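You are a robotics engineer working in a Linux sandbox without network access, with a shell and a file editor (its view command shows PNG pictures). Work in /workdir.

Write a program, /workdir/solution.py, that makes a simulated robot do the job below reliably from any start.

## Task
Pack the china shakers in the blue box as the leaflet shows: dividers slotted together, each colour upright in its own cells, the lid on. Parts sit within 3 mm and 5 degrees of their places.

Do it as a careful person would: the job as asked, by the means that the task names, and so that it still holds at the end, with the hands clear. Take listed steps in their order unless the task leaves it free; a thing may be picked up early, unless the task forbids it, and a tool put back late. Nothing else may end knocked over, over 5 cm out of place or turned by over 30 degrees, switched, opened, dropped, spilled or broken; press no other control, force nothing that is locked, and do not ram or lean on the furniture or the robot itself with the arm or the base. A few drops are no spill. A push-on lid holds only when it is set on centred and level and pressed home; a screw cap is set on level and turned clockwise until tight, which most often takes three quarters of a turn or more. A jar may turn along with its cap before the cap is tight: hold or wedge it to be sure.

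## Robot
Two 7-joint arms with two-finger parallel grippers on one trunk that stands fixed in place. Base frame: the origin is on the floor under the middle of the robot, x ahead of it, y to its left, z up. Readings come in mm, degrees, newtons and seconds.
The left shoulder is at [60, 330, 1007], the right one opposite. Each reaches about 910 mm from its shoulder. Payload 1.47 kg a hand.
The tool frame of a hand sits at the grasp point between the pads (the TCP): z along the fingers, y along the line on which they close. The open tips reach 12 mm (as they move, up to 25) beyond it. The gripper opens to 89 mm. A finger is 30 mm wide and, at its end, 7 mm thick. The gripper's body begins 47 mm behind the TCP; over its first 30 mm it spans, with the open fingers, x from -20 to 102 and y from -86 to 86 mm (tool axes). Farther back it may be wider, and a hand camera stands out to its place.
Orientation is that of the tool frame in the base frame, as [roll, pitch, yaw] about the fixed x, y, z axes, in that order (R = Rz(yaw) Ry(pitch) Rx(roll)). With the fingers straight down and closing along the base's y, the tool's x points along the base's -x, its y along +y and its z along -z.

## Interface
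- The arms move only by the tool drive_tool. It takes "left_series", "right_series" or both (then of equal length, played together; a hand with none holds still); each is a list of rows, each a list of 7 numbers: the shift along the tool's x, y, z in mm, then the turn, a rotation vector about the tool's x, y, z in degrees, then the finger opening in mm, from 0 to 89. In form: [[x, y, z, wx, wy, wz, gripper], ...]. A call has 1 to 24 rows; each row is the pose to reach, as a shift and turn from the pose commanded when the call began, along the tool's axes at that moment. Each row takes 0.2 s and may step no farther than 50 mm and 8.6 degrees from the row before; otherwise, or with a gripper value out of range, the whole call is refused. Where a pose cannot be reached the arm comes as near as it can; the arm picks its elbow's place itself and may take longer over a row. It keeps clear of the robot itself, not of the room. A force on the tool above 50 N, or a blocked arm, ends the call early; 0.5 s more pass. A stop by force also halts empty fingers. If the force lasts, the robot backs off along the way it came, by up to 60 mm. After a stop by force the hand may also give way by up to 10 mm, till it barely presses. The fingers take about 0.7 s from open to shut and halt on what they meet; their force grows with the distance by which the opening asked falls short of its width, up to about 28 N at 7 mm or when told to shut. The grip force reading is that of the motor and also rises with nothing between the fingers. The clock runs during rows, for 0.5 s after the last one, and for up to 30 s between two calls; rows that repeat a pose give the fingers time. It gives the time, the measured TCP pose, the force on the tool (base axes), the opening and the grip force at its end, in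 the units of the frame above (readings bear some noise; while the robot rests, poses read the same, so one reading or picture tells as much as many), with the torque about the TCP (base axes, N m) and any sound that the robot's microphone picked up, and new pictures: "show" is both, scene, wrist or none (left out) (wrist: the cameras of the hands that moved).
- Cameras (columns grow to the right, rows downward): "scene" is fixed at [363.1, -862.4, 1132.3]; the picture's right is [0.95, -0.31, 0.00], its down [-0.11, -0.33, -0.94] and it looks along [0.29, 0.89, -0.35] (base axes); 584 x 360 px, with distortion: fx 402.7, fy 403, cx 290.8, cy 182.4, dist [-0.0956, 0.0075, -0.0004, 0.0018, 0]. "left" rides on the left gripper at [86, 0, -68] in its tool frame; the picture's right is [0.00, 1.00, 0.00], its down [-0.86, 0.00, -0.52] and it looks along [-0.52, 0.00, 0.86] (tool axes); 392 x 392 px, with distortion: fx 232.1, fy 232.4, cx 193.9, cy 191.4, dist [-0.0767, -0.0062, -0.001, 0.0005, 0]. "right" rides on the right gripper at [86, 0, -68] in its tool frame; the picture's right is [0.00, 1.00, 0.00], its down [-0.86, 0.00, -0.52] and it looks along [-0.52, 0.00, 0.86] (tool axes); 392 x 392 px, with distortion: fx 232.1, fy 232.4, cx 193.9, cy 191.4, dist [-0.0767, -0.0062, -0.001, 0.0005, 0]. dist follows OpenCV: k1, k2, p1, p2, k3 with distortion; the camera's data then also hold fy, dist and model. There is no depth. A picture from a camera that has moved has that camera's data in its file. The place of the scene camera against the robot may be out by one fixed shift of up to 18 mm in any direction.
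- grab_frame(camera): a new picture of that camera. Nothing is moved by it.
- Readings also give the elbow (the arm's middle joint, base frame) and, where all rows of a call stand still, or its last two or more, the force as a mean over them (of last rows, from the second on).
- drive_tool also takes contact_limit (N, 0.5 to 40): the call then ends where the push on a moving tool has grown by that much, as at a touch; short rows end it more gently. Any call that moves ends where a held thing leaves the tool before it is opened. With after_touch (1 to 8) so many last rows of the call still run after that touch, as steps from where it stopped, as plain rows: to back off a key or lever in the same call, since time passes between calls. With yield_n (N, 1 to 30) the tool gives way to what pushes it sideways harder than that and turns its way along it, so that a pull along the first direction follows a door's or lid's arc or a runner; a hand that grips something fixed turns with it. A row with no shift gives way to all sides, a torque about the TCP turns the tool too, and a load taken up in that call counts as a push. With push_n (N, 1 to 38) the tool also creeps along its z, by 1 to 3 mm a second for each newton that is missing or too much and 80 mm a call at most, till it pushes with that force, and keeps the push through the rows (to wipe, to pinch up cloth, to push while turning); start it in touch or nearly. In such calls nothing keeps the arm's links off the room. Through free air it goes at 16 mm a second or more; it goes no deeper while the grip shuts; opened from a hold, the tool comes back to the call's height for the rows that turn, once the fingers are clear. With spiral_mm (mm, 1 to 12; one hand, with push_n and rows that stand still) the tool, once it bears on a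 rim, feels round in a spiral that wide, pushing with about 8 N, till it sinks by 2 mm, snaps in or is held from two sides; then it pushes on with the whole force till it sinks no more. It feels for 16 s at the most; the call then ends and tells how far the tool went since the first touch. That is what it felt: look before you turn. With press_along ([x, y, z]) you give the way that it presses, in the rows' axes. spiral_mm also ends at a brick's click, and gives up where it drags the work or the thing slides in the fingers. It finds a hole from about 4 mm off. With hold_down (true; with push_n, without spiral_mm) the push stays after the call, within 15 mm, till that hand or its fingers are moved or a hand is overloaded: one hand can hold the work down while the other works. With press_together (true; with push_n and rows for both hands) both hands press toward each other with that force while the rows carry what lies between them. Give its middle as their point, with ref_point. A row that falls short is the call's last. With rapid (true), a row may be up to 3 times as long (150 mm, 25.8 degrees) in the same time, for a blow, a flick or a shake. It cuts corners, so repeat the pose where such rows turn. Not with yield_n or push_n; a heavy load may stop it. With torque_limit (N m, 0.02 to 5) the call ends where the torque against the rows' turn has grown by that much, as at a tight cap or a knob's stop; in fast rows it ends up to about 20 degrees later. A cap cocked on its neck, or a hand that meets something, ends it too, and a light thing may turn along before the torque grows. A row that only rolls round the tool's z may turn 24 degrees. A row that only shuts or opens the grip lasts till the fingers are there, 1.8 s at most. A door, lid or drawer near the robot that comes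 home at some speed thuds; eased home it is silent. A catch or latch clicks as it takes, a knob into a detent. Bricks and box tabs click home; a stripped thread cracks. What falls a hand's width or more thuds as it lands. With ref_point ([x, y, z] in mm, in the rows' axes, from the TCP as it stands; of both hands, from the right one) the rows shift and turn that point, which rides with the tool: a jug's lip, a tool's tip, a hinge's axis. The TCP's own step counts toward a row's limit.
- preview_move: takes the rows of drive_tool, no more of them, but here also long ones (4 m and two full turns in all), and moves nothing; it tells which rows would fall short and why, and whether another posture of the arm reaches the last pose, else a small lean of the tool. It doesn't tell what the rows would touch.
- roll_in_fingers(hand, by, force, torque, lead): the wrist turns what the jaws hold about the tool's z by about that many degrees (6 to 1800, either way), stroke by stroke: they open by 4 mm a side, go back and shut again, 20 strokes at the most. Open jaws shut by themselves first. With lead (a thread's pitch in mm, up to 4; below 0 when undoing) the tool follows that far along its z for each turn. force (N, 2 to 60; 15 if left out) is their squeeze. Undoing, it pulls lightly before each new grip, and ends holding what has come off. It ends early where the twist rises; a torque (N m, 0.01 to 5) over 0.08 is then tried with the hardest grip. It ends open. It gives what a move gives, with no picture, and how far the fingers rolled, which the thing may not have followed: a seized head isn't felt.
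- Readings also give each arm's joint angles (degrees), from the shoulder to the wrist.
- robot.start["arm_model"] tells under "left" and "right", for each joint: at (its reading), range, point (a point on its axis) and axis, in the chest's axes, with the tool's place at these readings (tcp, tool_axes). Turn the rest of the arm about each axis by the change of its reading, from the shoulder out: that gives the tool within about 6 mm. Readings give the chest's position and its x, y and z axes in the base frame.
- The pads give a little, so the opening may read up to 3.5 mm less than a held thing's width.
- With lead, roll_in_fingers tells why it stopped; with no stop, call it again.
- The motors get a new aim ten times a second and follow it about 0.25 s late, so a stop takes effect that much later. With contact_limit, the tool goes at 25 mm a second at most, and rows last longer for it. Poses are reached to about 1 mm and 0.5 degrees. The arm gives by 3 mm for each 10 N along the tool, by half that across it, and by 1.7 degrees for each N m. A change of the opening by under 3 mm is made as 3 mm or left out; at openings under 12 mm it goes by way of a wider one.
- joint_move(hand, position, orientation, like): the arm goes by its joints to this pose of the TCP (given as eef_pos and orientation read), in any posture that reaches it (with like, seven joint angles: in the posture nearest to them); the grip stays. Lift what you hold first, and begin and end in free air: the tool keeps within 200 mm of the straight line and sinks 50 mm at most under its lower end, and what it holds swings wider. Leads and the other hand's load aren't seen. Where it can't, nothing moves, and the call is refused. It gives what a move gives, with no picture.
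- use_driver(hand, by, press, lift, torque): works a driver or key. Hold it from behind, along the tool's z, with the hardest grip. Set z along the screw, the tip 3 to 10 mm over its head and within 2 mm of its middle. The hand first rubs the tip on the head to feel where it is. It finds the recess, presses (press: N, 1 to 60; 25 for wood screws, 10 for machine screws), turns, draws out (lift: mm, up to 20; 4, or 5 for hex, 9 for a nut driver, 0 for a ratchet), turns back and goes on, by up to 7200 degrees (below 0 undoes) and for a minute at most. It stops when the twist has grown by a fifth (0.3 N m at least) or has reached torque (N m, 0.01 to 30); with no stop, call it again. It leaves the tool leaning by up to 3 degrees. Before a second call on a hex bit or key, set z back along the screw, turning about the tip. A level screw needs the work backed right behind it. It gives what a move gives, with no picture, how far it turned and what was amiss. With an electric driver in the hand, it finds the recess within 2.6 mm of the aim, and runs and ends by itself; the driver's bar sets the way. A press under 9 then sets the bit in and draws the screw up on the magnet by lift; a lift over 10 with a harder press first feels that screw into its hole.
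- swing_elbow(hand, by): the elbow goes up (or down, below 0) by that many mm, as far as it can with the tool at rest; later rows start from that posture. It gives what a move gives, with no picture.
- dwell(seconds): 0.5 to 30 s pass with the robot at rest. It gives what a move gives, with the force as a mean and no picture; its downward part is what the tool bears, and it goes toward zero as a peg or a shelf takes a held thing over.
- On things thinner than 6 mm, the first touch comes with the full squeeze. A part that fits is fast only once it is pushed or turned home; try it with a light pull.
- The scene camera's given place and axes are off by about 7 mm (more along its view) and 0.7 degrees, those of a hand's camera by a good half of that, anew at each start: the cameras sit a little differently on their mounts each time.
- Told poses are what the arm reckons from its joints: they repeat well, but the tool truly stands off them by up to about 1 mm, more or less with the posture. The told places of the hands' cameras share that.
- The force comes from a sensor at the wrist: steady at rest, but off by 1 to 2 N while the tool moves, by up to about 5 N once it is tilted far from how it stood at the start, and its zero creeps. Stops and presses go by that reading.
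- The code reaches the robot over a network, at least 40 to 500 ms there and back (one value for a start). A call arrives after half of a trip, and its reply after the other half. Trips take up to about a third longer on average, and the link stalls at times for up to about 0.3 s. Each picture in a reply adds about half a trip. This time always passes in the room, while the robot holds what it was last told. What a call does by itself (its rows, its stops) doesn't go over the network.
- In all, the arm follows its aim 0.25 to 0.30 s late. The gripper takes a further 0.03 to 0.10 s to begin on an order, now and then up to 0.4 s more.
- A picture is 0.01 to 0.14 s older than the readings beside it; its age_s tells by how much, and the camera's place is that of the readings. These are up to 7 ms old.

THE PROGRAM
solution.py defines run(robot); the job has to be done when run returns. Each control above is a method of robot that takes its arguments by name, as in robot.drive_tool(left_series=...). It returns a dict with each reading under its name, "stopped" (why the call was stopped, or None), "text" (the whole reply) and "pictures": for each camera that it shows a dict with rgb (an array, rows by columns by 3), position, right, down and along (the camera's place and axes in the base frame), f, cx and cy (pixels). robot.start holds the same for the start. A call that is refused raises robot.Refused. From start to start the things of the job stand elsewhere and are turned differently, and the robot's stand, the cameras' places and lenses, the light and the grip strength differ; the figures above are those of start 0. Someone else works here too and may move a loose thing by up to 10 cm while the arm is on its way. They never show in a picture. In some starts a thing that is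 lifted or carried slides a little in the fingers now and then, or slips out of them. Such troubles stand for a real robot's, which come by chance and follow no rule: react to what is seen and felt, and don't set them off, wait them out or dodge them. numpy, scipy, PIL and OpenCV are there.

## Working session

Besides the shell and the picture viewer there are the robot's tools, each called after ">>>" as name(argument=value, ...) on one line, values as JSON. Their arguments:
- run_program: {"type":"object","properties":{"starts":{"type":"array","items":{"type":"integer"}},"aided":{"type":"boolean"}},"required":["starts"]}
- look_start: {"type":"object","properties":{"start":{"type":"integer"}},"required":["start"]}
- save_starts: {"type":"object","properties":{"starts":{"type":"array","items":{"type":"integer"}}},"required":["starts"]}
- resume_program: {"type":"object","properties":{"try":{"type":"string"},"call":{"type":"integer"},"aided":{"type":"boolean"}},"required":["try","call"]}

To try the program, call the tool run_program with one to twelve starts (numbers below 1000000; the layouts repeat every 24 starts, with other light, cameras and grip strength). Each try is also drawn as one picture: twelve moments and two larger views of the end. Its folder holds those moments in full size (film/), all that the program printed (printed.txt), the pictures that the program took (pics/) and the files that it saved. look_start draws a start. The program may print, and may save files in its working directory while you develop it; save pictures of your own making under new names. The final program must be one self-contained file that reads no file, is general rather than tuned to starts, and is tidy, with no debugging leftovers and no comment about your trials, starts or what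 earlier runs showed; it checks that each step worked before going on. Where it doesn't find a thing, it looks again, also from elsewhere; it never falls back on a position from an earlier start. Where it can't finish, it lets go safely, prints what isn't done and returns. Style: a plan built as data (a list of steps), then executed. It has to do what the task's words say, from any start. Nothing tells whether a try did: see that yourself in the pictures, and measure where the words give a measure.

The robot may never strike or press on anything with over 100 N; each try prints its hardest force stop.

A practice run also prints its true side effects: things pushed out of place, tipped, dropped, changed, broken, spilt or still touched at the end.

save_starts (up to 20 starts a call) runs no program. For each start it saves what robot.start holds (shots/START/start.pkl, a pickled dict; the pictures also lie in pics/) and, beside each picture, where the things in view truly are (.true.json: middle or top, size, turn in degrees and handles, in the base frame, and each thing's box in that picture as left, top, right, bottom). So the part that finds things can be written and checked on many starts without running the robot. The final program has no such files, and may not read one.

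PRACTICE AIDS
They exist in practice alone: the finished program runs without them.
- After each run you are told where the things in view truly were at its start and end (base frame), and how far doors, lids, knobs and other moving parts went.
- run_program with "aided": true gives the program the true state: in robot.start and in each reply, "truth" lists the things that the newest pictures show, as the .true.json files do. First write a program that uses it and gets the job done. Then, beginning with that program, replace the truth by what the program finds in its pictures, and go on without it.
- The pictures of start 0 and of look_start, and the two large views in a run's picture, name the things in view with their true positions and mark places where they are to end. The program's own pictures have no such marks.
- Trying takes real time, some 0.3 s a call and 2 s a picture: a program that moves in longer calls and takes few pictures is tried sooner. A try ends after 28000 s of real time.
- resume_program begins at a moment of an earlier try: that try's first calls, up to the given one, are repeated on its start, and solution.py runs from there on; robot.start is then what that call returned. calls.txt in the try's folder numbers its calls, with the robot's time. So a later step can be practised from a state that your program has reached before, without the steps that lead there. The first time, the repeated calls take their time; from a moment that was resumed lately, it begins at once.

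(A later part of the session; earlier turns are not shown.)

```bash
cd /workdir; wc -l dev/*.py; cat dev/p8_bench.py dev/p9_moves.py
```

```text
    35 dev/lidtest.py
   241 dev/p1_geometry.py
   148 dev/p2_view.py
   247 dev/p3_hand.py
    82 dev/p4_table.py
   221 dev/p5_fit.py
    78 dev/p6_shapes.py
   136 dev/p7_find.py
   340 dev/p8_bench.py
   293 dev/p9_moves.py
   438 dev/p9x_job.py
    57 dev/z_debug.py
  2316 total


# --------------------------------------------------------------------------
# The bench: what is where, and how the hands get about
# --------------------------------------------------------------------------

COUNTS = {'box': 1, 'leaflet': 1, 'board': 2, 'lid': 1, 'short divider': 3, 'long divider': 2,
          **dict.fromkeys(SHAKERS, 2)}
CRUISE = TABLE + 90


class Bench:
    def __init__(self, robot):
        spots = bare_spots(robot.start['pictures']['scene'])
        self.hands = [Hand(robot, side, Balance(spots)) for side in ('left', 'right')]
        self.views = [View(hand, robot.start['pictures'][hand.side]) for hand in self.hands]
        self.table = Table(self.hands, spots)
        for view in self.views:
            self.table.add(view)
        self.things, self.clips, self.mishaps = [], [], []
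        self.active = None
        self.workers = []

    def all(self, *names):
        return [thing for thing in self.things if thing.name in names]

    def loose(self, *names):
        return [thing for thing in self.all(*names) if not thing.packed]

    @property
    def box(self):
        return self.all('box')[0]

    @property
    def standing(self):
        """Everything that is not in a hand."""
        return [thing for thing in self.things if all(thing is not hand.load for hand in self.hands)]

    def in_box(self, thing):
        return (np.abs(apply(inv(self.box.pose), thing.middle)[:2]) < (98, 74)).all()

    def board_depth(self, points):
        """How far inside a board's edge the points lie, as seen from above."""
        depths = [(PLANK.high[0] - np.abs(apply(inv(board.pose), points)))[..., :2].min(-1)
                  for board in self.all('board')]
        return np.max(depths + [np.full(points.shape[:-1], -np.inf)], axis=0)

    def unsteady(self, shaker):
        return shaker.tilt > 7 or abs(self.board_depth(shaker.middle)) < 8

    def contents(self):
        return [thing for thing in self.standing if thing.name in (*DIVIDERS, *SHAKERS, 'lid') and self.in_box(thing)]

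    def place_box(self, pose):
        """Note a new place of the box, and so of all that is in it."""
        motion = pose @ inv(self.box.pose)
        for thing in self.contents() + [self.box]:
            thing.pose = motion @ thing.pose

    def clearance(self, points, skip=(), most=25.0):
        """The least distance of the points from the table and the things on it."""
        least = min(most, points[:, 2].min() - TABLE, self.table.room.depth(points).min() + 20)
        for thing in self.standing + self.clips:
            near = points[points[:, 2] < thing.middle[2] + thing.shape.radius + least]
            near = near[norm(near - thing.middle, axis=1) < thing.shape.radius + least]
            if len(near) and thing not in skip:
                least = min(least, thing.distance(near).min())
        return least

    # Getting about

    def bulk(self, hand, pose):
        points = hand.skin(pose, max(hand.gap, hand.order))
        return np.vstack([points, hand.load.at(pose @ hand.grip).skin(12)]) if hand.load else points

    def aloft(self, hand, pose):
        """The pose, raised till the hand and its load are above all the parts."""
        for _ in range(2):
            pose = hand.eased(raised(pose, max(0, CRUISE - self.bulk(hand, pose)[:, 2].min())))
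        return pose

    def exposure(self, point):
        """How near the table's edge a point is: china that fell there might roll off."""
        return np.maximum(200 - self.table.top.depth(point), 0)

    def inland(self, hand):
        """The pose farthest from the table's edge to which the load can be carried without lifting it higher."""
        start = hand.pose
        best, least_slack = (self.exposure(start[:3, 3]) - 15, start), min(hand.slack(start), 10)
        for heading in range(0, 360, 15):
            for length in range(10, 200, 10):
                pose = shift(*polar(heading, length)) @ start
                if (hand.strain(pose) == np.inf or hand.slack(pose) < least_slack
                        or self.clearance(self.bulk(hand, pose), most=8) < 5):
                    break
                best = min(best, (self.exposure(pose[:3, 3]) + length / 8, pose), key=lambda option: option[0])
        return best[1]

    def go(self, hand, goal):
        """Go up, across, and gently down to a pose."""
        start, end = self.aloft(hand, hand.pose), self.aloft(hand, goal)
        needed = min(self.clearance(self.bulk(hand, pose), most=12) for pose in (start, end)) - 1
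        for back, rise in itertools.product((0, 60, 120), (0, 30, 80)):
            vias = [hand.eased(shift(*-polar(hand.heading(pose), back), rise) @ pose) for pose in (start, end)]
            goals = [start, *vias, end]
            across = [pose for a, b in zip(goals, goals[1:]) for pose in hand.way(a, b)]
            if all(self.clearance(self.bulk(hand, pose)) > needed for pose in across):
                goals = [pose for pose, before in zip(goals, [hand.pose] + goals) if max(apart(pose, before)) > 0.5]
                hand.move(*goals or [end], step=24 if hand.load else 48)
                hand.raise_elbow()
                if max(apart(goal, end)) > 0.5:
                    hand.move(goal, step=5, contact_limit=6)
                return
        raise Trouble(f'the {hand.side} hand has no free way')

    def travel(self, hand, goal):
        """Bring a hand to a pose.  An arm that has wound up its shoulder tells its place poorly: it starts afresh."""
        self.use(hand)
        self.go(hand, goal)
        DBG.setdefault('j3', []).append(hand.reply[hand.side + '_joint angles'][2])  # dbg
        if hand.wound_up: LOG('WOUND', hand.side, bool(hand.load), hand.reply[hand.side + '_joint angles'], goal[:3, 3])
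        if hand.wound_up and not hand.load:
            self.go(hand, hand.rest)
            hand.repose(hand.rest)
            self.go(hand, goal)
            LOG('unwound', hand.reply[hand.side + '_joint angles'])

    def use(self, hand):
        """Only one arm works at a time."""
        if self.active not in (None, hand):
            self.go(self.active, self.active.rest)
        self.active = hand

    # Looking

    def look_at(self, hand, point, spins, distance):
        """Pictures of a point from several sides, as far as there is room for them."""
        views = []
        for spin in sorted(spins, key=lambda spin: -spin * hand.spin(hand.pose)):
            pose = self.aloft(hand, hand.aimed(point, spin, distance))
            if hand.strain(pose) < np.inf and self.clearance(self.bulk(hand, pose)) > 15:
                self.travel(hand, pose)
                views.append(hand.look())
        return views

    def nearest_hand(self, point):
        return min(self.workers, key=lambda hand: norm(point - hand.shoulder))

    def survey(self, least_gain):
        """Look over the table till a further picture would tell little."""
        for _ in range(24):
            wanted, options = self.table.wanted(), []
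            for hand in self.hands:
                field = hand.open_field()
                options += [(gain(hand, pose, field, *wanted), hand, pose) for pose in lookouts(hand, self.table)]
            options = [option for option in options if option[0] > least_gain]
            if not options:
                break
            _, hand, pose = max(options, key=lambda option: option[0] * (1 if option[1] is self.active else 0.6))
            hand.order = 0.0
            self.travel(hand, pose)
            self.views.append(hand.look())
            self.table.add(self.views[-1])

    def plan_view(self, step):
        cells = GRID[self.table.top.depth(GRID) > -55]
        cells = cells[norm(cells[:, None] - self.table.shoulders, axis=2).min(1) < 1000]
        return Plan(self.views, cells.min(0)[:2], cells.max(0)[:2], step)

    def views_of(self, thing, count=8):
        views = [view for view in self.views if view.shows(thing.skin(15)).mean() > 0.3]
        return sorted(views, key=lambda view: norm(view.eye - thing.middle))[:count]

    def overlaps(self, thing):
        core = thing.middle + 0.8 * (thing.skin(10) - thing.middle)
        return any((other.distance(core) < 1).mean() > 0.3 for other in self.standing)

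    def rests(self, shaker):
        """Whether it is borne by something, and not sunk into anything."""
        return abs(self.clearance(shaker.skin(5))) < 5 and self.table.top.depth(shaker.middle) > -20

    def settle(self, shaker, views):
        """Pictures tell distances poorly: bring a fallen shaker along the line of sight onto the table."""
        points = shaker.skin(5)
        height = (points[:, 2] - BOARD * (self.board_depth(points) > 3)).min() - TABLE
        if views and shaker.tilt > 7 and abs(height) < 12 and not self.in_box(shaker):
            sight = np.mean([unit(view.eye - shaker.middle) for view in views], axis=0)
            shaker.pose = shift(*-height * sight / sight[2]) @ shaker.pose
            fit({shaker: LYING}, views, self.standing, (3, 2))

    def missing(self, name):
        return COUNTS[name] - len(self.all(name))

    def confirm(self, guesses, freedom, reaches, least):
        """Fit each guess, and keep the best of those whose outline is really there."""
        found = []
        for thing in guesses:
            views = self.views_of(thing)
            if views and not self.overlaps(thing):
                fit({thing: freedom}, views, self.standing, reaches)
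                if thing.name in SHAKERS:
                    self.settle(thing, views)
                share, count = support(thing, views, self.standing)
                share *= count / (count + 20)
                if thing.name in SHAKERS:
                    share *= min(1.0, filling(thing, views, self.standing) / 0.7) * self.rests(thing)
                found.append(((share - least) * thing.shape.radius, thing))
        for merit, thing in sorted(found, key=lambda pair: -pair[0]):
            if merit > 0 and self.missing(thing.name) and not self.overlaps(thing):
                self.things.append(thing)

    def calibrate(self):
        """Look at the box from three sides with each hand, and find from that how the cameras sit."""
        close = []
        for hand in sorted(self.hands, key=lambda hand: hand is not self.active):
            hand.order = 0.0
            close += self.look_at(hand, self.box.middle, (-100, 0, 100), 270)
        self.views += close
        views = [view for view in self.views
                 if view.gap > 88 or norm(view.eye - self.box.middle) < 450 or view in close]
        self.box.pose = raised(self.box.pose, TABLE - self.box.pose[2, 3])
        fit({self.box: doubt((20, 20, 0.01), (0.1, 0.1, 10))}, views, (), (12, 8, 5, 3, 2), self.hands)
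        LOG('calib', np.array([10 * support(self.box, [view])[0] for view in close]), *[np.r_[h.offset, h.fix[:3, 3], turn_of(h.fix)] for h in self.hands])
        if any(share < 0.45 and count > 40 for share, count in (support(self.box, [view]) for view in close)):
            raise Trouble('the pictures of the box do not agree')
        self.workers = [hand for hand in self.hands if sum(view.hand is hand for view in close) > 1]
        if not self.workers:
            raise Trouble('the box is out of reach')

    def find_closed_box(self, box):
        """With the lid on it, the box shows little more than its foot."""
        self.confirm([Thing('lid', raised(box.pose, height)) for height in (LEDGE, RIM)], LOOSE, (10, 6, 3, 2), 0.55)
        if self.all('lid'):
            self.things.append(box.at(box.pose))

    def find_large_things(self):
        plan = self.plan_view(4.0)
        self.confirm(box_guesses(plan), ON_TABLE, (10, 6, 3, 2), 0.25)
        self.confirm(leaflet_guesses(plan), LOOSE, (10, 6, 3, 2), 0.45)
        self.confirm(board_guesses(plan), ON_TABLE, (8, 4, 2), 0.3)
        self.confirm(lid_guesses(plan), LOOSE, (10, 6, 3, 2), 0.45)
        for board in self.all('board'):
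            self.table.bears(board)

    def find_parts(self, steps):
        seats = [Thing(step.part, self.box.pose @ step.place) for step in steps]
        self.confirm([seat for seat in seats if seat.name in DIVIDERS], LOOSE, (4, 3, 2), 0.55)
        plan = self.plan_view(2.0)
        guesses = [guess for name in DIVIDERS if self.missing(name) for guess in divider_guesses(plan, name)]
        self.confirm(guesses, LEVEL, (3, 2), 0.5)
        plan = self.plan_view(4.0)
        points = np.stack([plan.points(height) for height in LAYERS], 2)
        free = np.dstack([self.table.top.depth(plan.xy) > -55] * len(LAYERS))
        for thing in self.standing:
            near = norm(points - thing.middle, axis=-1) < thing.shape.radius + 5
            free[near] &= thing.distance(points[near]) > (0 if thing.name == 'board' else 4)
        guesses = [guess for name, volume in zip(SHAKERS, plan.volumes(SHAKERS)) if self.missing(name)
                   for guess in shaker_guesses(plan, name, volume * free)]
        self.confirm(guesses + [seat for seat in seats if seat.name in SHAKERS], LOOSE, (6, 4, 3, 2), 0.5)
        for thing in self.standing:
            if thing.name in SHAKERS and not thing.packed:
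                self.refine(thing, self.views_of(thing))

    def refine(self, thing, views):
        """Fit a loose part anew; a shaker that nearly stands upright does so exactly."""
        fit({thing: LOOSE}, views, self.standing, (3, 2))
        if thing.name in SHAKERS:
            self.settle(thing, views)
            axis = UP if thing.tilt < 7 else thing.pose[:3, 2]
            axes = turn(z=bearing(axis)) @ turn(y=angle_between(UP, axis))
            thing.pose = shift(*thing.middle) @ axes @ shift(*-thing.shape.middle)
            if thing.tilt < 7:
                fit({thing: LEVEL}, views, self.standing, (2,))

    def face_box(self, before):
        """The box looks the same from both sides: its front is where it was, or else towards the robot."""
        back = self.box.pose[:3, 3] if before is None else before[:3, 1]
        self.box.pose = self.box.pose @ turn(z=180 * (self.box.pose[:2, 1] @ back[:2] < 0))

    def take_stock(self, begun):
        """Find everything anew, also in the places of the steps begun; look from more places for what is missing."""
        if self.things:
            self.views = []
            self.table.renew()
        old_box = self.box if self.all('box') else None
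        kept = [thing for thing in self.things if thing.packed]
        for least_gain in (22, 9, 3):
            self.survey(least_gain)
            self.things = []
            if any(step.part == 'lid' for step in begun):
                self.find_closed_box(old_box)
< truncated lines 306-368 >
...andling', 'grasps turns give pivot play hover depth press tolerance')

# A part to be taken by a hand, the way to come at it, and where it is to go.
Move = namedtuple('Move', 'cost hand part grasp approach goal')
Approach = namedtuple('Approach', 'turn give')
NO_MOVE = Move(np.inf, *[None] * 5)


def pinch(point, lean, depth, width, room, cost=0.0):
    """The fingers reach `depth` beyond the point, leaning about the line on which they shut."""
    pose = shift(*point) @ turn(y=lean) @ FINGERS_DOWN @ shift(z=depth - tip_depth(width))
    return Grasp(pose, width, width + 2 * room, cost)


def head_grasps(shape):
    deep = [(lean, 13 - abs(lean) / 6, 0) for lean in range(-24, 25, 6)]
    shallow = [(lean, 8 - abs(lean) / 15, 1.5) for lean in range(-60, 61, 6)]
    width = 2 * shape.width_at(shape.band)
    return [pinch((0, 0, 56), lean, depth, width, 7, cost) for lean, depth, cost in deep + shallow]


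def body_grasps(shape):
    """Across the belly: the fingers reach 11 mm beyond the axis, and stay 9 mm clear of the foot."""
    grasps = []
    for lean, side in itertools.product(range(30, 126, 5), (-1, 1)):
        cos, sin = polar(lean)
        tips = side * (15 * abs(cos) - 11), 0, 9 + 15 * sin + 25 * max(-cos / sin, 0)
        grasps.append(pinch(tips, side * lean, 0, shape.width_at(19) + shape.r.max(), 8))
    return grasps


def end_grasps(shape):
    grasp = pinch((0, 0, 0), 0, 6, shape.height, 7, 3)
    return [grasp._replace(pose=shift(*shape.middle) @ turn(z=90) @ turn(x=side) @ grasp.pose) for side in (-90, 90)]


def divider_grasps(along):
    return [pinch((x, 0, 26), lean, 12 - abs(lean) / 3, 3, 5.5, abs(x - along[0]) / 6)
            for x in along for lean in range(-24, 25, 8)]


def tab_grasps():
    grasps = [pinch((0, 0, LID_TOP + 10), lean, 7 - abs(lean) / 4, 12, 8) for lean in range(-24, 25, 8)]
    return [grasp._replace(pose=turn(z=90) @ grasp.pose) for grasp in grasps]


def wall_grasps():
    """Grasps of the box's collar, each at the middle of a cell."""
    walls = [(x, 75.5, 0) for x in (-24.5, 24.5, -73.5, 73.5)] + [(y, 99.5, 90) for y in (0, -49, 49)]
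    grasps = [(pinch((along, out, RIM - 6), lean, 8 - abs(lean) / 4, 3, 5.5, abs(along) / 30), yaw)
              for along, out, yaw in walls for lean in (-12, 0, 12)]
    return [grasp._replace(pose=turn(z=yaw) @ grasp.pose @ turn(z=side)) for grasp, yaw in grasps for side in HALVES]


ROUND, HALVES = range(0, 360, 15), (0, 180)
HANDLING = {'long divider': Handling(divider_grasps((6, -6)), HALVES, 8, 37, 0.8, 49, RIM - FLOOR, 12, 3.5),
            'short divider': Handling(divider_grasps((0,)), HALVES, 8, 37, 0.8, 49, RIM - FLOOR, 15, 3.5),
            'lid': Handling(tab_grasps(), HALVES, 12, PINCH, 1, 64, RIM - LEDGE, 35, 10),
            'box': Handling(wall_grasps(), HALVES, 0, PINCH, 0, 0, 0, 0, 0),
            **{name: Handling(head_grasps(shape), ROUND, 0, PINCH, 0.05, 49, RIM - FLOOR, 0, 2.3)
               for name, shape in SHAKERS.items()}}


def easiest(bench, hand, poses, costs, gap, skip, lift=0.0, bound=np.inf):
    """The cost and index of the tool pose that is easiest to reach, also `lift` higher, and has most room."""
    poses = np.array(poses)
    costs = costs + np.maximum(hand.strain(poses), hand.strain(raised(poses, lift)))
    for mishap in bench.mishaps:
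        costs = costs + 6 * (np.abs(poses - mishap)[:, :3] < (0.3, 0.3, 0.3, 15)).all((1, 2))
    best = bound, None
    for k in np.argsort(costs)[:60]:
        if costs[k] >= best[0]:
            break
        room = min(bench.clearance(hand.skin(raised(poses[k], height), gap), skip, 8) for height in (0, 12))
        cost = costs[k] + (8 - room) ** 2 / 12 if room > 1 else np.inf
        if cost < best[0]:
            best = cost, k
    return best if best[1] is not None else (np.inf, None)


def pick_pose(hand, part, grasp, approach):
    """The tool's pose for a grasp, turned about the part's z and leant away from the shoulder."""
    return hand.leant(part.pose @ turn(z=approach.turn) @ grasp.pose, approach.give, HANDLING[part.name].pivot)


def best_pick(bench, hand, part, grasp, bound=np.inf):
    """The cost of taking the part so, and the approach with which to do it."""
    handling = HANDLING[part.name]
    options = [Approach(angle, give) for angle in handling.turns for give in range(0, handling.give + 1, 2)]
    poses = [pick_pose(hand, part, grasp, approach) for approach in options]
    skip = [part] + [clips for clips in bench.clips if part.name in DIVIDERS]
    cost, k = easiest(bench, hand, poses, np.array(options)[:, 1] + grasp.cost, grasp.opening, skip, 0, bound)
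    return cost, None if k is None else options[k]


def release_gap(width):
    return max(width + 8, 14)


def best_seat(bench, hand, part, grasp, place, bound=np.inf):
    """The cost of putting the part in its place with this grasp, and its pose there in the box's frame."""
    handling = HANDLING[part.name]
    seats = [place @ turn(z=angle) for angle in handling.turns]
    poses = [bench.box.pose @ seat @ grasp.pose for seat in seats]
    cost, k = easiest(bench, hand, poses, 0.0, release_gap(grasp.width), [part], handling.depth + 3, bound)
    return cost, None if k is None else seats[k]


def packing_move(bench, parts, place):
    """The easiest way to bring one of the parts straight to its place."""
    best = NO_MOVE
    for part, hand in itertools.product(parts, bench.workers):
        extra = part.tilt / 10 + (hand is not bench.active) + norm(part.middle - hand.shoulder) / 50
        extra += bench.exposure(part.middle) / 5 * (part.name in SHAKERS)
        for grasp in sorted(HANDLING[part.name].grasps, key=lambda grasp: grasp.pose[2, 2]):
            put, seat = best_seat(bench, hand, part, grasp, place, best.cost - extra)
            if seat is not None:
                take, approach = best_pick(bench, hand, part, grasp, best.cost - extra - put)
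                if approach is not None:
                    best = Move(extra + put + take, hand, part, grasp, approach, seat)
    return best


def free_spots(bench, part, keep_out, room):
    """Level places with so much room around them, and their costs, which grow near things and the table's edge."""
    spots = GRID[::2, ::2].reshape(-1, 3)
    spots = spots[bench.table.top.depth(spots) > 40 + room / 2]
    inside = bench.board_depth(spots)
    spots[inside > 0, 2] = TABLE + BOARD
    others = [thing for thing in bench.standing + bench.clips + keep_out if thing is not part and thing.name != 'board']
    free = np.min([thing.distance(spots + 12 * UP) for thing in others], axis=0)
    chosen = (np.abs(inside) > 0.7 * room) & (free > room) & (norm((spots - bench.box.middle)[:, :2], axis=1) > 90)
    costs = np.maximum(70 - free, 0) / 15 + bench.exposure(spots) / 15
    return spots[chosen], costs[chosen]


def best_set_down(bench, hand, part, grasp, poses, costs, bound=np.inf):
    """The cost of setting the part down in the easiest of these poses, and that pose."""
    cost, k = easiest(bench, hand, poses @ grasp.pose, costs, release_gap(grasp.width), [part], 15, bound)
    return cost, None if k is None else poses[k]


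def spot_poses(part, spots, costs, tilts):
    """Poses of a shaker resting at the spots, with these tilts and any yaw."""
    ways = [turn(z=yaw) @ turn(y=tilt) @ shift(*-part.shape.middle) for tilt in tilts for yaw in ROUND]
    ways = np.array([raised(way, -apply(way, part.shape.skin(5))[:, 2].min()) for way in ways])
    poses = np.array([shift(*spot) @ ways for spot in spots]).reshape(-1, 4, 4)
    return poses, np.add.outer(costs, np.repeat(np.abs(np.subtract(tilts, tilts[0])) / 3, len(ROUND))).ravel()


def standing_move(bench, part, spots, costs, bound=np.inf):
    """The easiest way to stand a shaker upright at one of the spots."""
    best = NO_MOVE._replace(cost=bound)
    poses, costs = spot_poses(part, spots, costs, (0, -9, 9))
    grasps = HANDLING[part.name].grasps + body_grasps(part.shape) * bool(part.tilt > 25)
    for hand, grasp in itertools.product(bench.workers if len(poses) else (), grasps):
        least = (costs + hand.strain(poses @ grasp.pose)).min()
        take, approach = best_pick(bench, hand, part, grasp, best.cost - least) if least < best.cost else (np.inf, None)
        if approach is not None:
            put, goal = best_set_down(bench, hand, part, grasp, poses, costs, best.cost - take)
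            if goal is not None:
                best = Move(take + put, hand, part, grasp, approach, goal)
    return best


def laying_move(bench, part, keep_out):
    """The easiest way to lay a shaker down elsewhere, so that it can be stood up from there."""
    picks = [(hand, grasp, *best_pick(bench, hand, part, grasp))
             for hand in bench.workers for grasp in body_grasps(part.shape) + end_grasps(part.shape)]
    picks = sorted((pick for pick in picks if pick[2] < np.inf), key=lambda pick: pick[2])
    spots, costs = free_spots(bench, part, keep_out, 45)
    costs = costs + np.abs(norm(spots[:, None] - bench.table.shoulders, axis=2) - 620).min(1) / 30
    best = NO_MOVE
    bench.things.remove(part)
    for k, heading in itertools.product(np.argsort(costs)[:24:2], range(0, 360, 30)):
        lying = part.at(shift(*spots[k]) @ turn(z=heading) @ turn(y=max(part.tilt, 94)) @ shift(*-part.shape.middle))
        lying.pose = raised(lying.pose, spots[k, 2] - lying.skin(5)[:, 2].min())
        goals = np.array([lying.pose @ turn(z=angle) for angle in HALVES])
        first = NO_MOVE._replace(cost=best.cost - 10)
        for hand, grasp, take, approach in picks:
            put, goal = best_set_down(bench, hand, part, grasp, goals, costs[k], first.cost - take)
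            if goal is not None:
                first = Move(take + put, hand, part, grasp, approach, goal)
        if first.hand:
            then = standing_move(bench, lying, spots[k:k + 1], np.zeros(1), best.cost - first.cost)
            best = first._replace(cost=first.cost + then.cost) if then.hand else best
    bench.things.append(part)
    return best


def relay_move(bench, part, keep_out=()):
    """A way to get a shaker upright, at a free spot from where it can be packed."""
    packers = [hand for hand in bench.workers if norm((bench.box.middle - hand.shoulder)[:2]) < 715]
    spots, costs = free_spots(bench, part, list(keep_out), 35)
    reach = np.min([norm((spots - hand.shoulder)[:, :2], axis=1) for hand in packers or bench.workers], axis=0)
    costs = costs + np.maximum(reach - 690, 0) / 15 + norm(spots - part.middle, axis=1) / 150
    move = standing_move(bench, part, spots, costs)
    return move if move.hand or part.tilt < 25 else laying_move(bench, part, list(keep_out))


def takers(bench, part):
    """Each hand and grasp with which the part can be reached, and the strain of that."""
    handling = HANDLING[part.name]
    options = list(itertools.product(handling.turns, (0, handling.give)))
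    return [(hand, grasp.pose, min(hand.strain(hand.leant(part.pose @ turn(z=angle) @ grasp.pose, give))
                                   for angle, give in options))
            for hand in bench.workers for grasp in handling.grasps]


def awkwardness(bench, poses, steps):
    """How hard it is for the arms to do the steps with the box in each of these poses."""
    total = np.zeros(len(poses))
    for _, name, place in steps:
        handling, parts = HANDLING[name], bench.loose(name)
        if name in SHAKERS:
            hand = bench.nearest_hand(np.mean([part.middle for part in bench.loose(*SHAKERS) or [bench.box]], axis=0))
            total += (np.maximum(norm((poses @ place)[:, :2, 3] - hand.shoulder[:2], axis=1) - 740, 0) / 45) ** 3
            continue
        worst = np.zeros(len(poses))
        for part in parts:
            ways = [strain + hand.strain(raised(poses @ place @ turn(z=angle) @ grasp, handling.depth + 3))
                    for hand, grasp, strain in takers(bench, part) if strain < np.inf for angle in handling.turns]
            worst = np.maximum(worst, np.min(ways or [np.zeros(len(poses))], axis=0))
        total += worst
    return total


def box_way(bench, steps, stuck):
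    """The poses by which to slide the box to a better place, or clear of stuck shakers, and the shakers in the way."""
    box = bench.box
    changes = np.array(list(itertools.product(range(-160, 161, 16), range(-160, 161, 16), range(-48, 49, 12))))

    def moved(change):
        return shift(*change[:2]) @ box.pose @ turn(z=change[2])

    def gaps(pose):
        to_edge = bench.table.top.depth(apply(pose, feet)).min() + 10
        return np.array([box.at(pose).distance(points).min() for points in skins] + [to_edge])

    poses = np.array([moved(change) for change in changes])
    costs = awkwardness(bench, poses, steps)
    for shaker in stuck:
        costs += 2 * np.maximum(45 - BOX.distance((inv(poses) @ np.r_[shaker.middle, 1])[:, :3]), 0)
    costs += 4 * changes.any(1) + norm(changes[:, :2], axis=1) / 16 + np.abs(changes[:, 2]) / 12
    others = [thing for thing in bench.standing if thing is not box and thing not in bench.contents()]
    skins = [points[points[:, 2] < points[:, 2].min() + RIM] for points in (thing.skin(10) for thing in others)]
    feet = corners(BOX.low.min(0), BOX.high.max(0))
    movable = [thing for thing in others if thing.name in SHAKERS and thing not in stuck]
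    needed = np.array([10 if thing in movable else -3 for thing in others] + [0])
    needed = np.maximum(needed, np.minimum(gaps(box.pose) - 1, 8))
    best = np.inf, [], []
    for k in np.argsort(costs)[:1500]:
        if costs[k] >= best[0]:
            break
        if not changes[k].any():
            return [], []
        blocked = np.zeros(len(needed), bool)
        for part in (1, 0.5, 0.75, 0.25, 0):
            blocked |= gaps(moved(part * changes[k])) < needed
            in_way = [thing for thing, hit in zip(others, blocked) if hit]
            cost = costs[k] + sum(2 + 3 * (thing.tilt < 25) if thing in movable else np.inf for thing in in_way)
            if blocked[-1] or cost >= best[0]:
                break
        else:
            count = int(np.abs(changes[k]).max() / 3)
            best = cost, [moved(changes[k] * part) for part in np.linspace(0, 1, count + 1)], in_way
    return best[1:]


def sliding_move(bench, way):
    """The easiest way to take the box by its collar and lead it along the way."""
    best, along = NO_MOVE, [bench.box] + bench.contents()
    for hand, grasp in itertools.product(bench.workers, HANDLING['box'].grasps):
        take, approach = best_pick(bench, hand, bench.box, grasp, best.cost)
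        if approach is not None:
            poses = np.array(way) @ turn(z=approach.turn) @ grasp.pose
            cost = take + hand.strain(poses).max() + (hand is not bench.active)
            if cost < best.cost and all(bench.clearance(hand.skin(pose, 3), along) > 2 for pose in poses[::5]):
                best = Move(cost, hand, bench.box, grasp, approach, way[-1])
    return best
```

```bash
cd /workdir; cat dev/p9x_job.py dev/z_debug.py
```

```text
# --------------------------------------------------------------------------
# Handling the parts
# --------------------------------------------------------------------------

def ease(hand, goal, step, force):
    """Go gently to a pose; tells whether something was touched on the way."""
    stopped = hand.drive(hand.route([goal], step), contact_limit=force)
    if stopped or apart(hand.pose, goal)[0] > 1.3: LOG('ease', stopped and stopped[11:].replace('the force on the tool', 'F')[:40], (hand.pose[:3, 3] - goal[:3, 3]), round(apart(hand.pose, goal)[1], 1), 'F', hand.force, 'gap', hand.gap)
    return bool(stopped)


def holds(hand):
    return hand.gap > 1.5


def expect(bench, part, views, least=0.35):
    """Check that the part is where it is thought to be, as far as the pictures show that place."""
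    share, count = support(part, views, bench.standing)
    LOG('see', part.name, part.middle, round(part.tilt), round(share, 2), count, TRUTH(part), view=views[-1] if views else None)
    if share < least and count > 25:
        raise Trouble(f'the {part.name} is not where it should be')


def inspect(bench, hand, part):
    """Measure a part closely from several sides, and the box too if the part is in it."""
    views = bench.look_at(hand, part.middle, (-90, 0, 90), 180 + part.shape.radius)
    boxed = part.name != 'lid' and bench.in_box(part)
    if boxed and views:
        bench.measure_box(views)
    if boxed and part.name in DIVIDERS:
        between_walls = doubt((0.2, 10, 10), (0.4, 10, 10), part.pose[:3, :3])
        locate(part, between_walls, views, bench.standing, (6, 4, 2))
    else:
        locate(part, LOOSE, views, bench.standing, (6, 4, 2))
        bench.refine(part, views)
    expect(bench, part, views, 0.45)


def glance(bench, hand, shaker):
    """Measure an upright shaker by one picture."""
    views = [hand.look()]
    if bench.in_box(shaker):
        bench.measure_box(views)
    locate(shaker, AT_REST, views, bench.standing)
    expect(bench, shaker, views)
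    return views


def check_grip(hand, knocked=False):
    """Take a picture, and find from it how the load has slid or swung between the fingers."""
    view, part = hand.look(), hand.load
    if not holds(hand):
        raise Trouble(f'the {part.name} has slipped from the fingers')
    play, first = HANDLING[part.name].play, hand.pose @ hand.first_grip
    across, pinch_point = hand.pose[:3, 1], apply(hand.pose, PINCH * UP)
    along = unit(np.cross(across, UP))
    axes = np.array([along, across, np.cross(along, across)]).T
    options = []
    for slide, swing in itertools.product(range(0, 16, 3), np.arange(-3, 4) * (5 if part.name in SHAKERS else 2.5)):
        guess = part.at(about(pinch_point, turn(*swing * across)) @ drawn_up(first, -slide))
        freedom = doubt((play, 0.4, 1.5), (play / 2, play, play / 2), axes, pinch_point - guess.middle)
        fit({guess: freedom}, [view], (), (6, 3, 2))
        distance, angle = norm(guess.middle - part.middle), abs(turn_of(guess.pose @ inv(part.pose)) @ across)
        unlikely = 0.006 * distance + (0.005 if knocked else 0.07 if part.name in DIVIDERS else 0.02) * angle
        options.append((even_support(guess, view) - unlikely, guess.pose))
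    merit, pose = max(options, key=lambda option: option[0])
    if merit > 0.35:
        part.pose, hand.grip = pose, inv(hand.pose) @ pose
    change = hand.grip @ inv(hand.first_grip)  # dbg
    LOG('grip', part.name, apply(change, PINCH * UP) - PINCH * UP, turn_of(change), round(merit, 2), TRUTH(part), view=view)
    return view


def clasp(bench, move):
    """Come down on a part, watching it, and shut the fingers; gives the part's pose between them.
    Till that has worked it counts as a mishap, so that another grasp is chosen the next time."""
    hand, part, grasp = move.hand, move.part, move.grasp
    views = []

    def tool(height):
        return hand.eased(raised(pick_pose(hand, part, grasp, move.approach), height), HANDLING[part.name].pivot)

    def watch():
        if part.name in SHAKERS and part.tilt < 7 and not views:
            return views.extend(glance(bench, hand, part))
        views.append(hand.look())
        if part is bench.box:
            bench.measure_box(views[-1:])
        else:
            fit({part: MEASURED}, views, bench.standing, (3, 2))
        expect(bench, part, views[-1:])

    LOG('clasp', hand.side, part.name, part.middle, round(part.tilt), 'lean', lean_of(tool(0)), 'spin', round(hand.spin(tool(0))), 'cost', round(move.cost, 1), hand.reply['t'])
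    bench.mishaps.append(tool(0))
    hand.order = grasp.opening
    bench.travel(hand, tool(60))
    for height, step in ((30, 6), (0, 4)):
        watch()
        if ease(hand, tool(height), step, 5):
            raise Trouble(f'something is in the way over the {part.name}')
    watch()
    if apart(hand.pose, tool(0))[0] > 1.5:
        ease(hand, tool(0), 2, 5)
    error = inv(hand.pose) @ part.pose @ turn(z=move.approach.turn) @ grasp.pose
    hand.open_to(0)
    LOG('shut', hand.gap, round(grasp.width, 1), error[:3, 3], turn_of(error), 'F', hand.force)
    if not holds(hand) or abs(hand.gap - grasp.width) > 6:
        hand.open_to(grasp.opening)
        raise Trouble(f'the fingers did not shut on the {part.name} as they should')
    bench.mishaps.pop()
    return shift(error[0, 3], 0, error[2, 3]) @ turn(y=turn_of(error)[1]) @ inv(grasp.pose)


def take(bench, move):
    """Lift a part; tells whether it came along.  If it slips at once, it is left where it was."""
    hand, part = move.hand, move.part
    hand.grip = hand.first_grip = clasp(bench, move)
    start, width = hand.pose, hand.gap
    hand.load, hand.origin, part.packed = part, start @ hand.grip, None
    stopped = hand.drive(hand.route([hand.eased(drawn_up(start, 14))], 3.5))
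    if not stopped and holds(hand):
        check_grip(hand)
        if hand.gap > width - 2.5 and apart(hand.grip, hand.first_grip)[0] < 8:
            low = bench.inland(hand) if part.name in SHAKERS else hand.pose
            LOG('inland', hand.pose[:2, 3], low[:2, 3])
            hand.move(low, bench.aloft(hand, low), step=14)
            return True
    LOG('SLIP', stopped, hand.gap)
    if holds(hand):
        ease(hand, start, 1.5, 3)
    let_go(hand, move.grasp.opening)
    part.pose = hand.origin
    return False


def let_go(hand, gap=None):
    """Open the fingers and draw them up clear of the part."""
    if hand.load:
        hand.load.pose = hand.pose @ hand.grip
    hand.open_to(gap or release_gap(hand.gap))
    hand.load = None
    hand.move(hand.eased(raised(hand.pose, 20)), hand.eased(raised(hand.pose, 50)), step=10)


def set_down(bench, hand, goal):
    """Set the load down by touch, in about this pose; tells whether it found a footing there."""
    def tool(height):
        return hand.eased(drawn_up(goal @ inv(hand.grip), height))

    bench.travel(hand, tool(40))
    check_grip(hand)
    touched = ease(hand, tool(18), 5, 4) or ease(hand, tool(-14), 1.5, 3)
    if not holds(hand):
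        raise Trouble(f'the {hand.load.name} has slipped from the fingers')
    if not touched or (hand.pose @ hand.grip)[2, 3] > goal[2, 3] + (22 if hand.load.name in SHAKERS else 9):
        return False
    let_go(hand)
    return True


def relay(bench, part, keep_out=()):
    """Move a shaker to where it is easier to take, upright if it can be; tells whether there is a way."""
    if part.tilt > 7:
        inspect(bench, bench.nearest_hand(part.middle), part)
    move = relay_move(bench, part, keep_out)
    LOG('relay', part.name, move.hand and (move.goal[:3, 3], round(angle_between(move.goal[:3, 2], UP))))
    if move.hand and take(bench, move):
        if not set_down(bench, move.hand, move.goal):
            bench.mishaps.append(move.goal @ move.grasp.pose)
            raise Trouble(f'the {part.name} shaker found no footing')
        if part.tilt < 25:
            part.pose = shift(*part.pose[:2, 3], TABLE + BOARD * (bench.board_depth(part.middle) > 0))
            glance(bench, move.hand, part)
    return bool(move.hand)


def slide_box(bench, way):
    """Lead the box over the table by its collar."""
    move = sliding_move(bench, way)
    if not move.hand:
        raise Trouble('the box cannot be taken by its collar')
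    hand = move.hand
    clasp(bench, move)
    tool = inv(bench.box.pose) @ hand.pose
    start = hand.pose
    hand.drive(hand.way(start, way[0] @ tool, 3) + [pose @ tool for pose in way[1:] + way[-1:]], contact_limit=15)
    LOG('slid', hand.reply['stopped'], hand.force, xyyaw(way[0]), xyyaw(way[-1]))
    bench.place_box(shift(z=start[2, 3] - hand.pose[2, 3]) @ hand.pose @ inv(tool))
    let_go(hand)
    bench.find_box(hand)


def prepare(bench, steps):
    """Stand up the shakers that might fall or are in the way, and slide the box to where the arms work well."""
    stuck, moved, slides = [], [], 0
    for _ in range(4 * len(SHAKERS)):
        way, in_way = box_way(bench, steps, stuck)
        LOG('box_way', xyyaw(bench.box.pose), way and xyyaw(way[-1]), [thing.name for thing in in_way])
        shakers = [part for part in bench.loose(*SHAKERS)
                   if (part in in_way or bench.unsteady(part)) and part not in stuck]
        if shakers:
            part = min(shakers, key=lambda part: (part.tilt > 7, part.tilt > 50, bench.table.top.depth(part.middle)))
            moved.append(part)
            if moved.count(part) > 4 or not relay(bench, part, [bench.box.at(pose) for pose in way[::6] + way[-1:]]):
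                stuck.append(part)
        elif way and slides < 3:
            slide_box(bench, way)
            stuck, slides = [], slides + 1
        else:
            return


def line_up(bench, hand, seat):
    """Bring the load over its seat, till a picture shows it there; tells whether nothing came in between."""
    height = HANDLING[hand.load.name].hover
    for _ in range(4):
        goal = raised(bench.box.pose @ seat, height) @ inv(hand.grip)
        touched = ease(hand, hand.eased(goal), 5, 4)
        if not bench.measure_box([check_grip(hand, touched)]) or touched:
            return False
        miss = inv(raised(bench.box.pose @ seat, height)) @ hand.load.pose
        LOG('miss', miss[:3, 3], turn_of(miss), PLACE(hand.load))
        if norm(miss[:2, 3]) < 0.7 and norm(turn_of(miss)) < 1:
            break
    return True


def lower(bench, hand, seat):
    """Let the load down into its seat, and press it home; tells whether it got there."""
    handling = HANDLING[hand.load.name]
    start = hand.pose
    height = (inv(bench.box.pose @ seat) @ start @ hand.grip)[2, 3]

    def down_to(level, step, force):
        ease(hand, raised(start, level - height), step, force)
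        return height + hand.pose[2, 3] - start[2, 3]

    if down_to(handling.depth - 10, 1.2, 4) > handling.depth - 6:
        return False
    left = down_to(6, 3, 6)
    if left < 8:
        left = down_to(-10, 1.2, 3)
    LOG('touched', round(left, 2))
    if handling.press and left < 14:
        left = down_to(-4 - handling.press, 1.5, handling.press)
        LOG('pressed', round(left, 2), hand.force, hand.reply[hand.side + '_wrist_torque'])
    return left < 6


def misfit(bench, part, place):
    """How far a part is from a place in the box: 1 is as far as it may be."""
    seat = part.at(bench.box.pose @ place)
    turned = min(apart(seat.pose @ turn(z=angle), part.pose)[1] for angle in HALVES)
    error = (part.middle - seat.middle) / (HANDLING[part.name].tolerance, HANDLING[part.name].tolerance, 3)
    return max(norm(error), (part.tilt if part.name in SHAKERS else turned) / 3)


def insert(bench, hand, place):
    """Bring the load to its place in the box and leave it there."""
    part, knocked = hand.load, False
    for offset in ((0, 0), (0, 0), (1.5, 0), (-1.5, 0), (0, 1.5), (0, -1.5), (3, 0), (-3, 0)):
        _, seat = best_seat(bench, hand, part, Grasp(inv(hand.grip), hand.gap, 0, 0), place)
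        if seat is None:
            raise Trouble(f'the {part.name} cannot be brought to its place as it is held')
        seat = seat @ shift(*offset)
        hover = bench.aloft(hand, bench.box.pose @ seat @ inv(hand.grip))
        LOG('insert', part.name, offset, 'lean', lean_of(hover), 'spin', round(hand.spin(hover)), 'slack', round(hand.slack(hover)))
        bench.travel(hand, hover)
        if not bench.measure_box([check_grip(hand, knocked)]):
            bench.find_box(hand)
        elif line_up(bench, hand, seat) and lower(bench, hand, seat):
            let_go(hand)
            part.pose = bench.box.pose @ seat
            (glance if part.name in SHAKERS else inspect)(bench, hand, part)
            miss = inv(bench.box.pose @ seat) @ part.pose  # dbg
            LOG('PLACED', part.name, miss[:3, 3], turn_of(miss), round(misfit(bench, part, place), 1), PLACE(part), hand.reply['t'])
            return
        else:
            knocked = True
    raise Trouble(f'the {part.name} does not go into its place')


def fetch(bench, steps):
    """Get the part for the first of the steps into a hand, and give that hand."""
    _, name, place = steps[0]
    for _ in range(6):
        parts = [part for part in bench.loose(name) if bench.in_box(part)] or bench.loose(name)
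        if not parts:
            raise Trouble(f'no {name} is to be seen')
        move = packing_move(bench, parts, place)
        if name in SHAKERS and (not move.hand or move.part.tilt > 7):
            if any(relay(bench, part) for part in sorted(parts, key=lambda part: part.tilt)):
                continue
            move = packing_move(bench, parts, place)
            if not move.hand:
                raise Trouble(f'no {name} shaker can be got at')
        if not move.hand:
            prepare(bench, steps)
            continue
        if name not in SHAKERS:
            inspect(bench, move.hand, move.part)
            move = packing_move(bench, [move.part], place)
        if move.hand and take(bench, move):
            return move.hand
    raise Trouble(f'no {name} can be brought to its place')


def put_back(bench, hand):
    """Free a hand: a shaker is stood at a free spot, anything else goes back to where it was taken."""
    part = hand.load
    goals = [hand.origin @ shift(y=aside) for aside in (0, 0.8, -0.8, 1.8, -1.8)]
    if part.name in SHAKERS:
        poses, costs = spot_poses(part, *free_spots(bench, part, [], 35), (0, -9, 9, 95, -95))
        _, goal = best_set_down(bench, hand, part, Grasp(inv(hand.grip), hand.gap, 0, 0), poses, costs)
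        goals = goals[:1] if goal is None else [goal, goals[0]]
    if not any(set_down(bench, hand, goal) for goal in goals):
        let_go(hand)


def recover(bench):
    """Get clear of whatever went wrong, with empty hands."""
    hand = bench.active
    if hand:
        hand.open_to(hand.order)
        if hand.load and not holds(hand):
            bench.things.remove(hand.load)
            hand.load = None
        hand.drive(hand.route([bench.aloft(hand, hand.pose)], 12))
        if hand.load:
            put_back(bench, hand)


def check_shakers(bench):
    """Look into the box from all sides; tells whether each shaker still stands in its place."""
    hand = bench.nearest_hand(bench.box.middle)
    views = bench.look_at(hand, bench.box.middle, (-90, 0, 90), 250)
    if not (views and bench.measure_box(views)):
        raise Trouble('the box is no longer where it was')
    for part in bench.all(*SHAKERS):
        step, part.packed = part.packed, None
        locate(part, AT_REST, views, bench.standing)
        expect(bench, part, views)
        LOG('check', part.name, round(misfit(bench, part, step.place), 2), PLACE(part))
        if misfit(bench, part, step.place) < 1.2:
            part.packed = step
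    return not bench.loose(*SHAKERS)


# --------------------------------------------------------------------------
# The job
# --------------------------------------------------------------------------

# A step of the leaflet, the part that it adds, and that part's place in the box.
Step = namedtuple('Step', 'number part place')

ROWS = (('red', 'red', 'yellow', 'yellow'),
        ('blue', 'blue', 'green', 'green'),
        ('white', 'white', 'black', 'black'))
PLAN = [*(Step(2, 'long divider', shift(0, y * PITCH, FLOOR)) for y in (0.5, -0.5)),
        *(Step(3, 'short divider', shift(x * PITCH, 0, FLOOR) @ turn(z=90)) for x in (-1, 0, 1)),
        *(Step(4 + row, colour, shift((column - 1.5) * PITCH, (1 - row) * PITCH, FLOOR))
          for row, colours in enumerate(ROWS) for column, colour in enumerate(colours)),
        Step(7, 'lid', shift(z=LEDGE))]
MAX_ROUNDS, MAX_FAILURES = 70, 6


def turn_to_come(bench, step):
    """The leaflet's order; within a step, parts far from the table's edge go first and so clear a way for the rest."""
    ranks = [-1 if bench.in_box(part) else bench.exposure(part.middle) for part in bench.loose(step.part)]
    return step.number, min(ranks, default=np.inf)


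def steps_left(bench):
    """Tick off the steps whose part is in its place, and give the others in their order."""
    def open_steps():
        return [step for step in PLAN if not any(thing.packed is step for thing in bench.things)]

    for step in open_steps():
        for part in bench.loose(step.part):
            if misfit(bench, part, step.place) < 1:
                part.packed = step
                break
    return sorted(open_steps(), key=lambda step: turn_to_come(bench, step))


def do_next_step(bench, steps):
    step = steps[0]
    if len(steps) == len(PLAN):
        prepare(bench, steps)
    if step.part != 'lid' or any(map(bench.in_box, bench.all('lid'))) or check_shakers(bench):
        insert(bench, fetch(bench, steps), step.place)


def get_ready(bench):
    for hand in sorted(bench.hands, key=lambda hand: abs(hand.pose[1, 3])):
        hand.order = 0.0
        hand.repose(hand.rest)
        hand.open_to(0)


def start_over(bench, begun):
    recover(bench)
    bench.take_stock(begun)


def stand_clear(bench):
    recover(bench)
    bench.use(None)


def run(robot):
    """Work through the plan.  After any trouble the hands get clear and everything is found anew."""
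    def attempt(action, *arguments):
        try:
            action(bench, *arguments)
        except (Trouble, robot.Refused) as trouble:
            LOG('TROUBLE', trouble)
            print(f'Setback: {trouble}.')
            failures[len(steps)] += 1
            return False
        return True

    bench, steps, begun, failures, sure = Bench(robot), PLAN, [], Counter(), False
    attempt(get_ready)
    for _ in range(MAX_ROUNDS):
        sure = sure or attempt(start_over, begun)
        if sure:
            steps = steps_left(bench)
        if not steps or failures[len(steps)] > MAX_FAILURES:
            break
        if sure:
            begun = steps[:1]
            sure = attempt(do_next_step, steps)
    if not attempt(stand_clear):
        attempt(stand_clear)
    print('Not done: ' + ', '.join(step.part for step in steps) if steps else 'The box is packed and closed.')


import pickle, time, traceback
np.set_printoptions(precision=1, suppress=True, linewidth=250)
DBG = dict(out=open('dbg.txt', 'w'), snaps=[], count=0, truth=[], bench=None, t0=time.process_time())
def xyyaw(T): return np.r_[T[:3, 3], bearing(T[:3, 0])]
def LOG(*a, view=None):
    b = DBG['bench']
    tag = ''
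    if view is not None:
        tag = f'#{len(DBG["snaps"])} '
        h = view.hand
        DBG['snaps'].append(dict(label=' '.join(map(str, a[:2])), pic=view.number, side=h.side, fix=h.fix, offset=h.offset, gap=view.gap, shade=np.median(h.balance.votes or [(4.85, 0.06, -0.05)], axis=0),
                                 things=[(t.name, t.pose, bool(t.packed), t is h.load) for t in b.things], truth=view.truth))
    print(tag + ' '.join(' '.join(str(x).split()).replace('[ ', '[').replace(' ]', ']') for x in a), file=DBG['out'], flush=True)
def TRUTH(part):
    c = [t for t in DBG['truth'] or [] if t['name'].startswith(part.name) and ('box' not in t['name']) or part.name == 'box' and 'box' in t['name']]
    if not c: return ''
    t = min(c, key=lambda t: norm(np.array(t['centre']) - part.middle))
    return f"true{np.array(t['centre']) - part.middle} t{t.get('tilt')}" + (f" y{(t['yaw'] - xyyaw(part.pose)[3] + 90) % 180 - 90:.1f}" if part.name not in SHAKERS else '')
_view = View.__init__
def _init(self, hand, picture):
    _view(self, hand, picture); self.number = DBG['count']; self.truth = DBG['truth']
View.__init__ = _init
_bench = Bench.__init__
def _binit(self, robot):
    DBG['bench'] = self; _bench(self, robot)
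Bench.__init__ = _binit
class _Robot:
    def __init__(s, r): s.r = r; s.start = r.start; s.Refused = r.Refused
    def __getattr__(s, n):
        f = getattr(s.r, n)
        def call(**k):
            r = f(**k)
            if n == 'grab_frame': DBG['count'] += 1; DBG['truth'] = r.get('truth')
            for l in r.get('text', '').split('\n'):
                if 'sound' in l.lower() or 'heard' in l.lower(): LOG('SOUND', l[:200])
            return r
        return call
_run = run
def run(robot):
    try:
        _run(_Robot(robot))
    except BaseException:
        LOG(traceback.format_exc()); print(traceback.format_exc()[-400:])
    LOG('j3', np.percentile(np.abs(DBG.get('j3', [0])), [50, 75, 90, 97, 100]))
    LOG('cpu', round(time.process_time() - DBG['t0']))
    pickle.dump(DBG['snaps'], open('snaps.pkl', 'wb'))
def PLACE(part):
    T = DBG['truth'] or []
    c = [t for t in T if t['name'].startswith(part.name) and 'box' not in t['name']]
    b = [t for t in T if t['name'] == 'blue shaker box']
    if not c or not b: return ''
    t = min(c, key=lambda t: norm(np.array(t['centre']) - part.middle))
    p = apply(inv(shift(*b[0]['centre']) @ turn(z=b[0]['yaw'])), t['centre'])
    odd = {'long divider': (0, .5), 'short divider': (0, 0)}.get(part.name, (.5, 0))
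    return f"TRUE{np.r_[p[:2] - (np.round(p[:2] / 49 - odd) + odd) * 49, p[2] + 19 - part.shape.middle[2]]} t{t.get('tilt')}"
```

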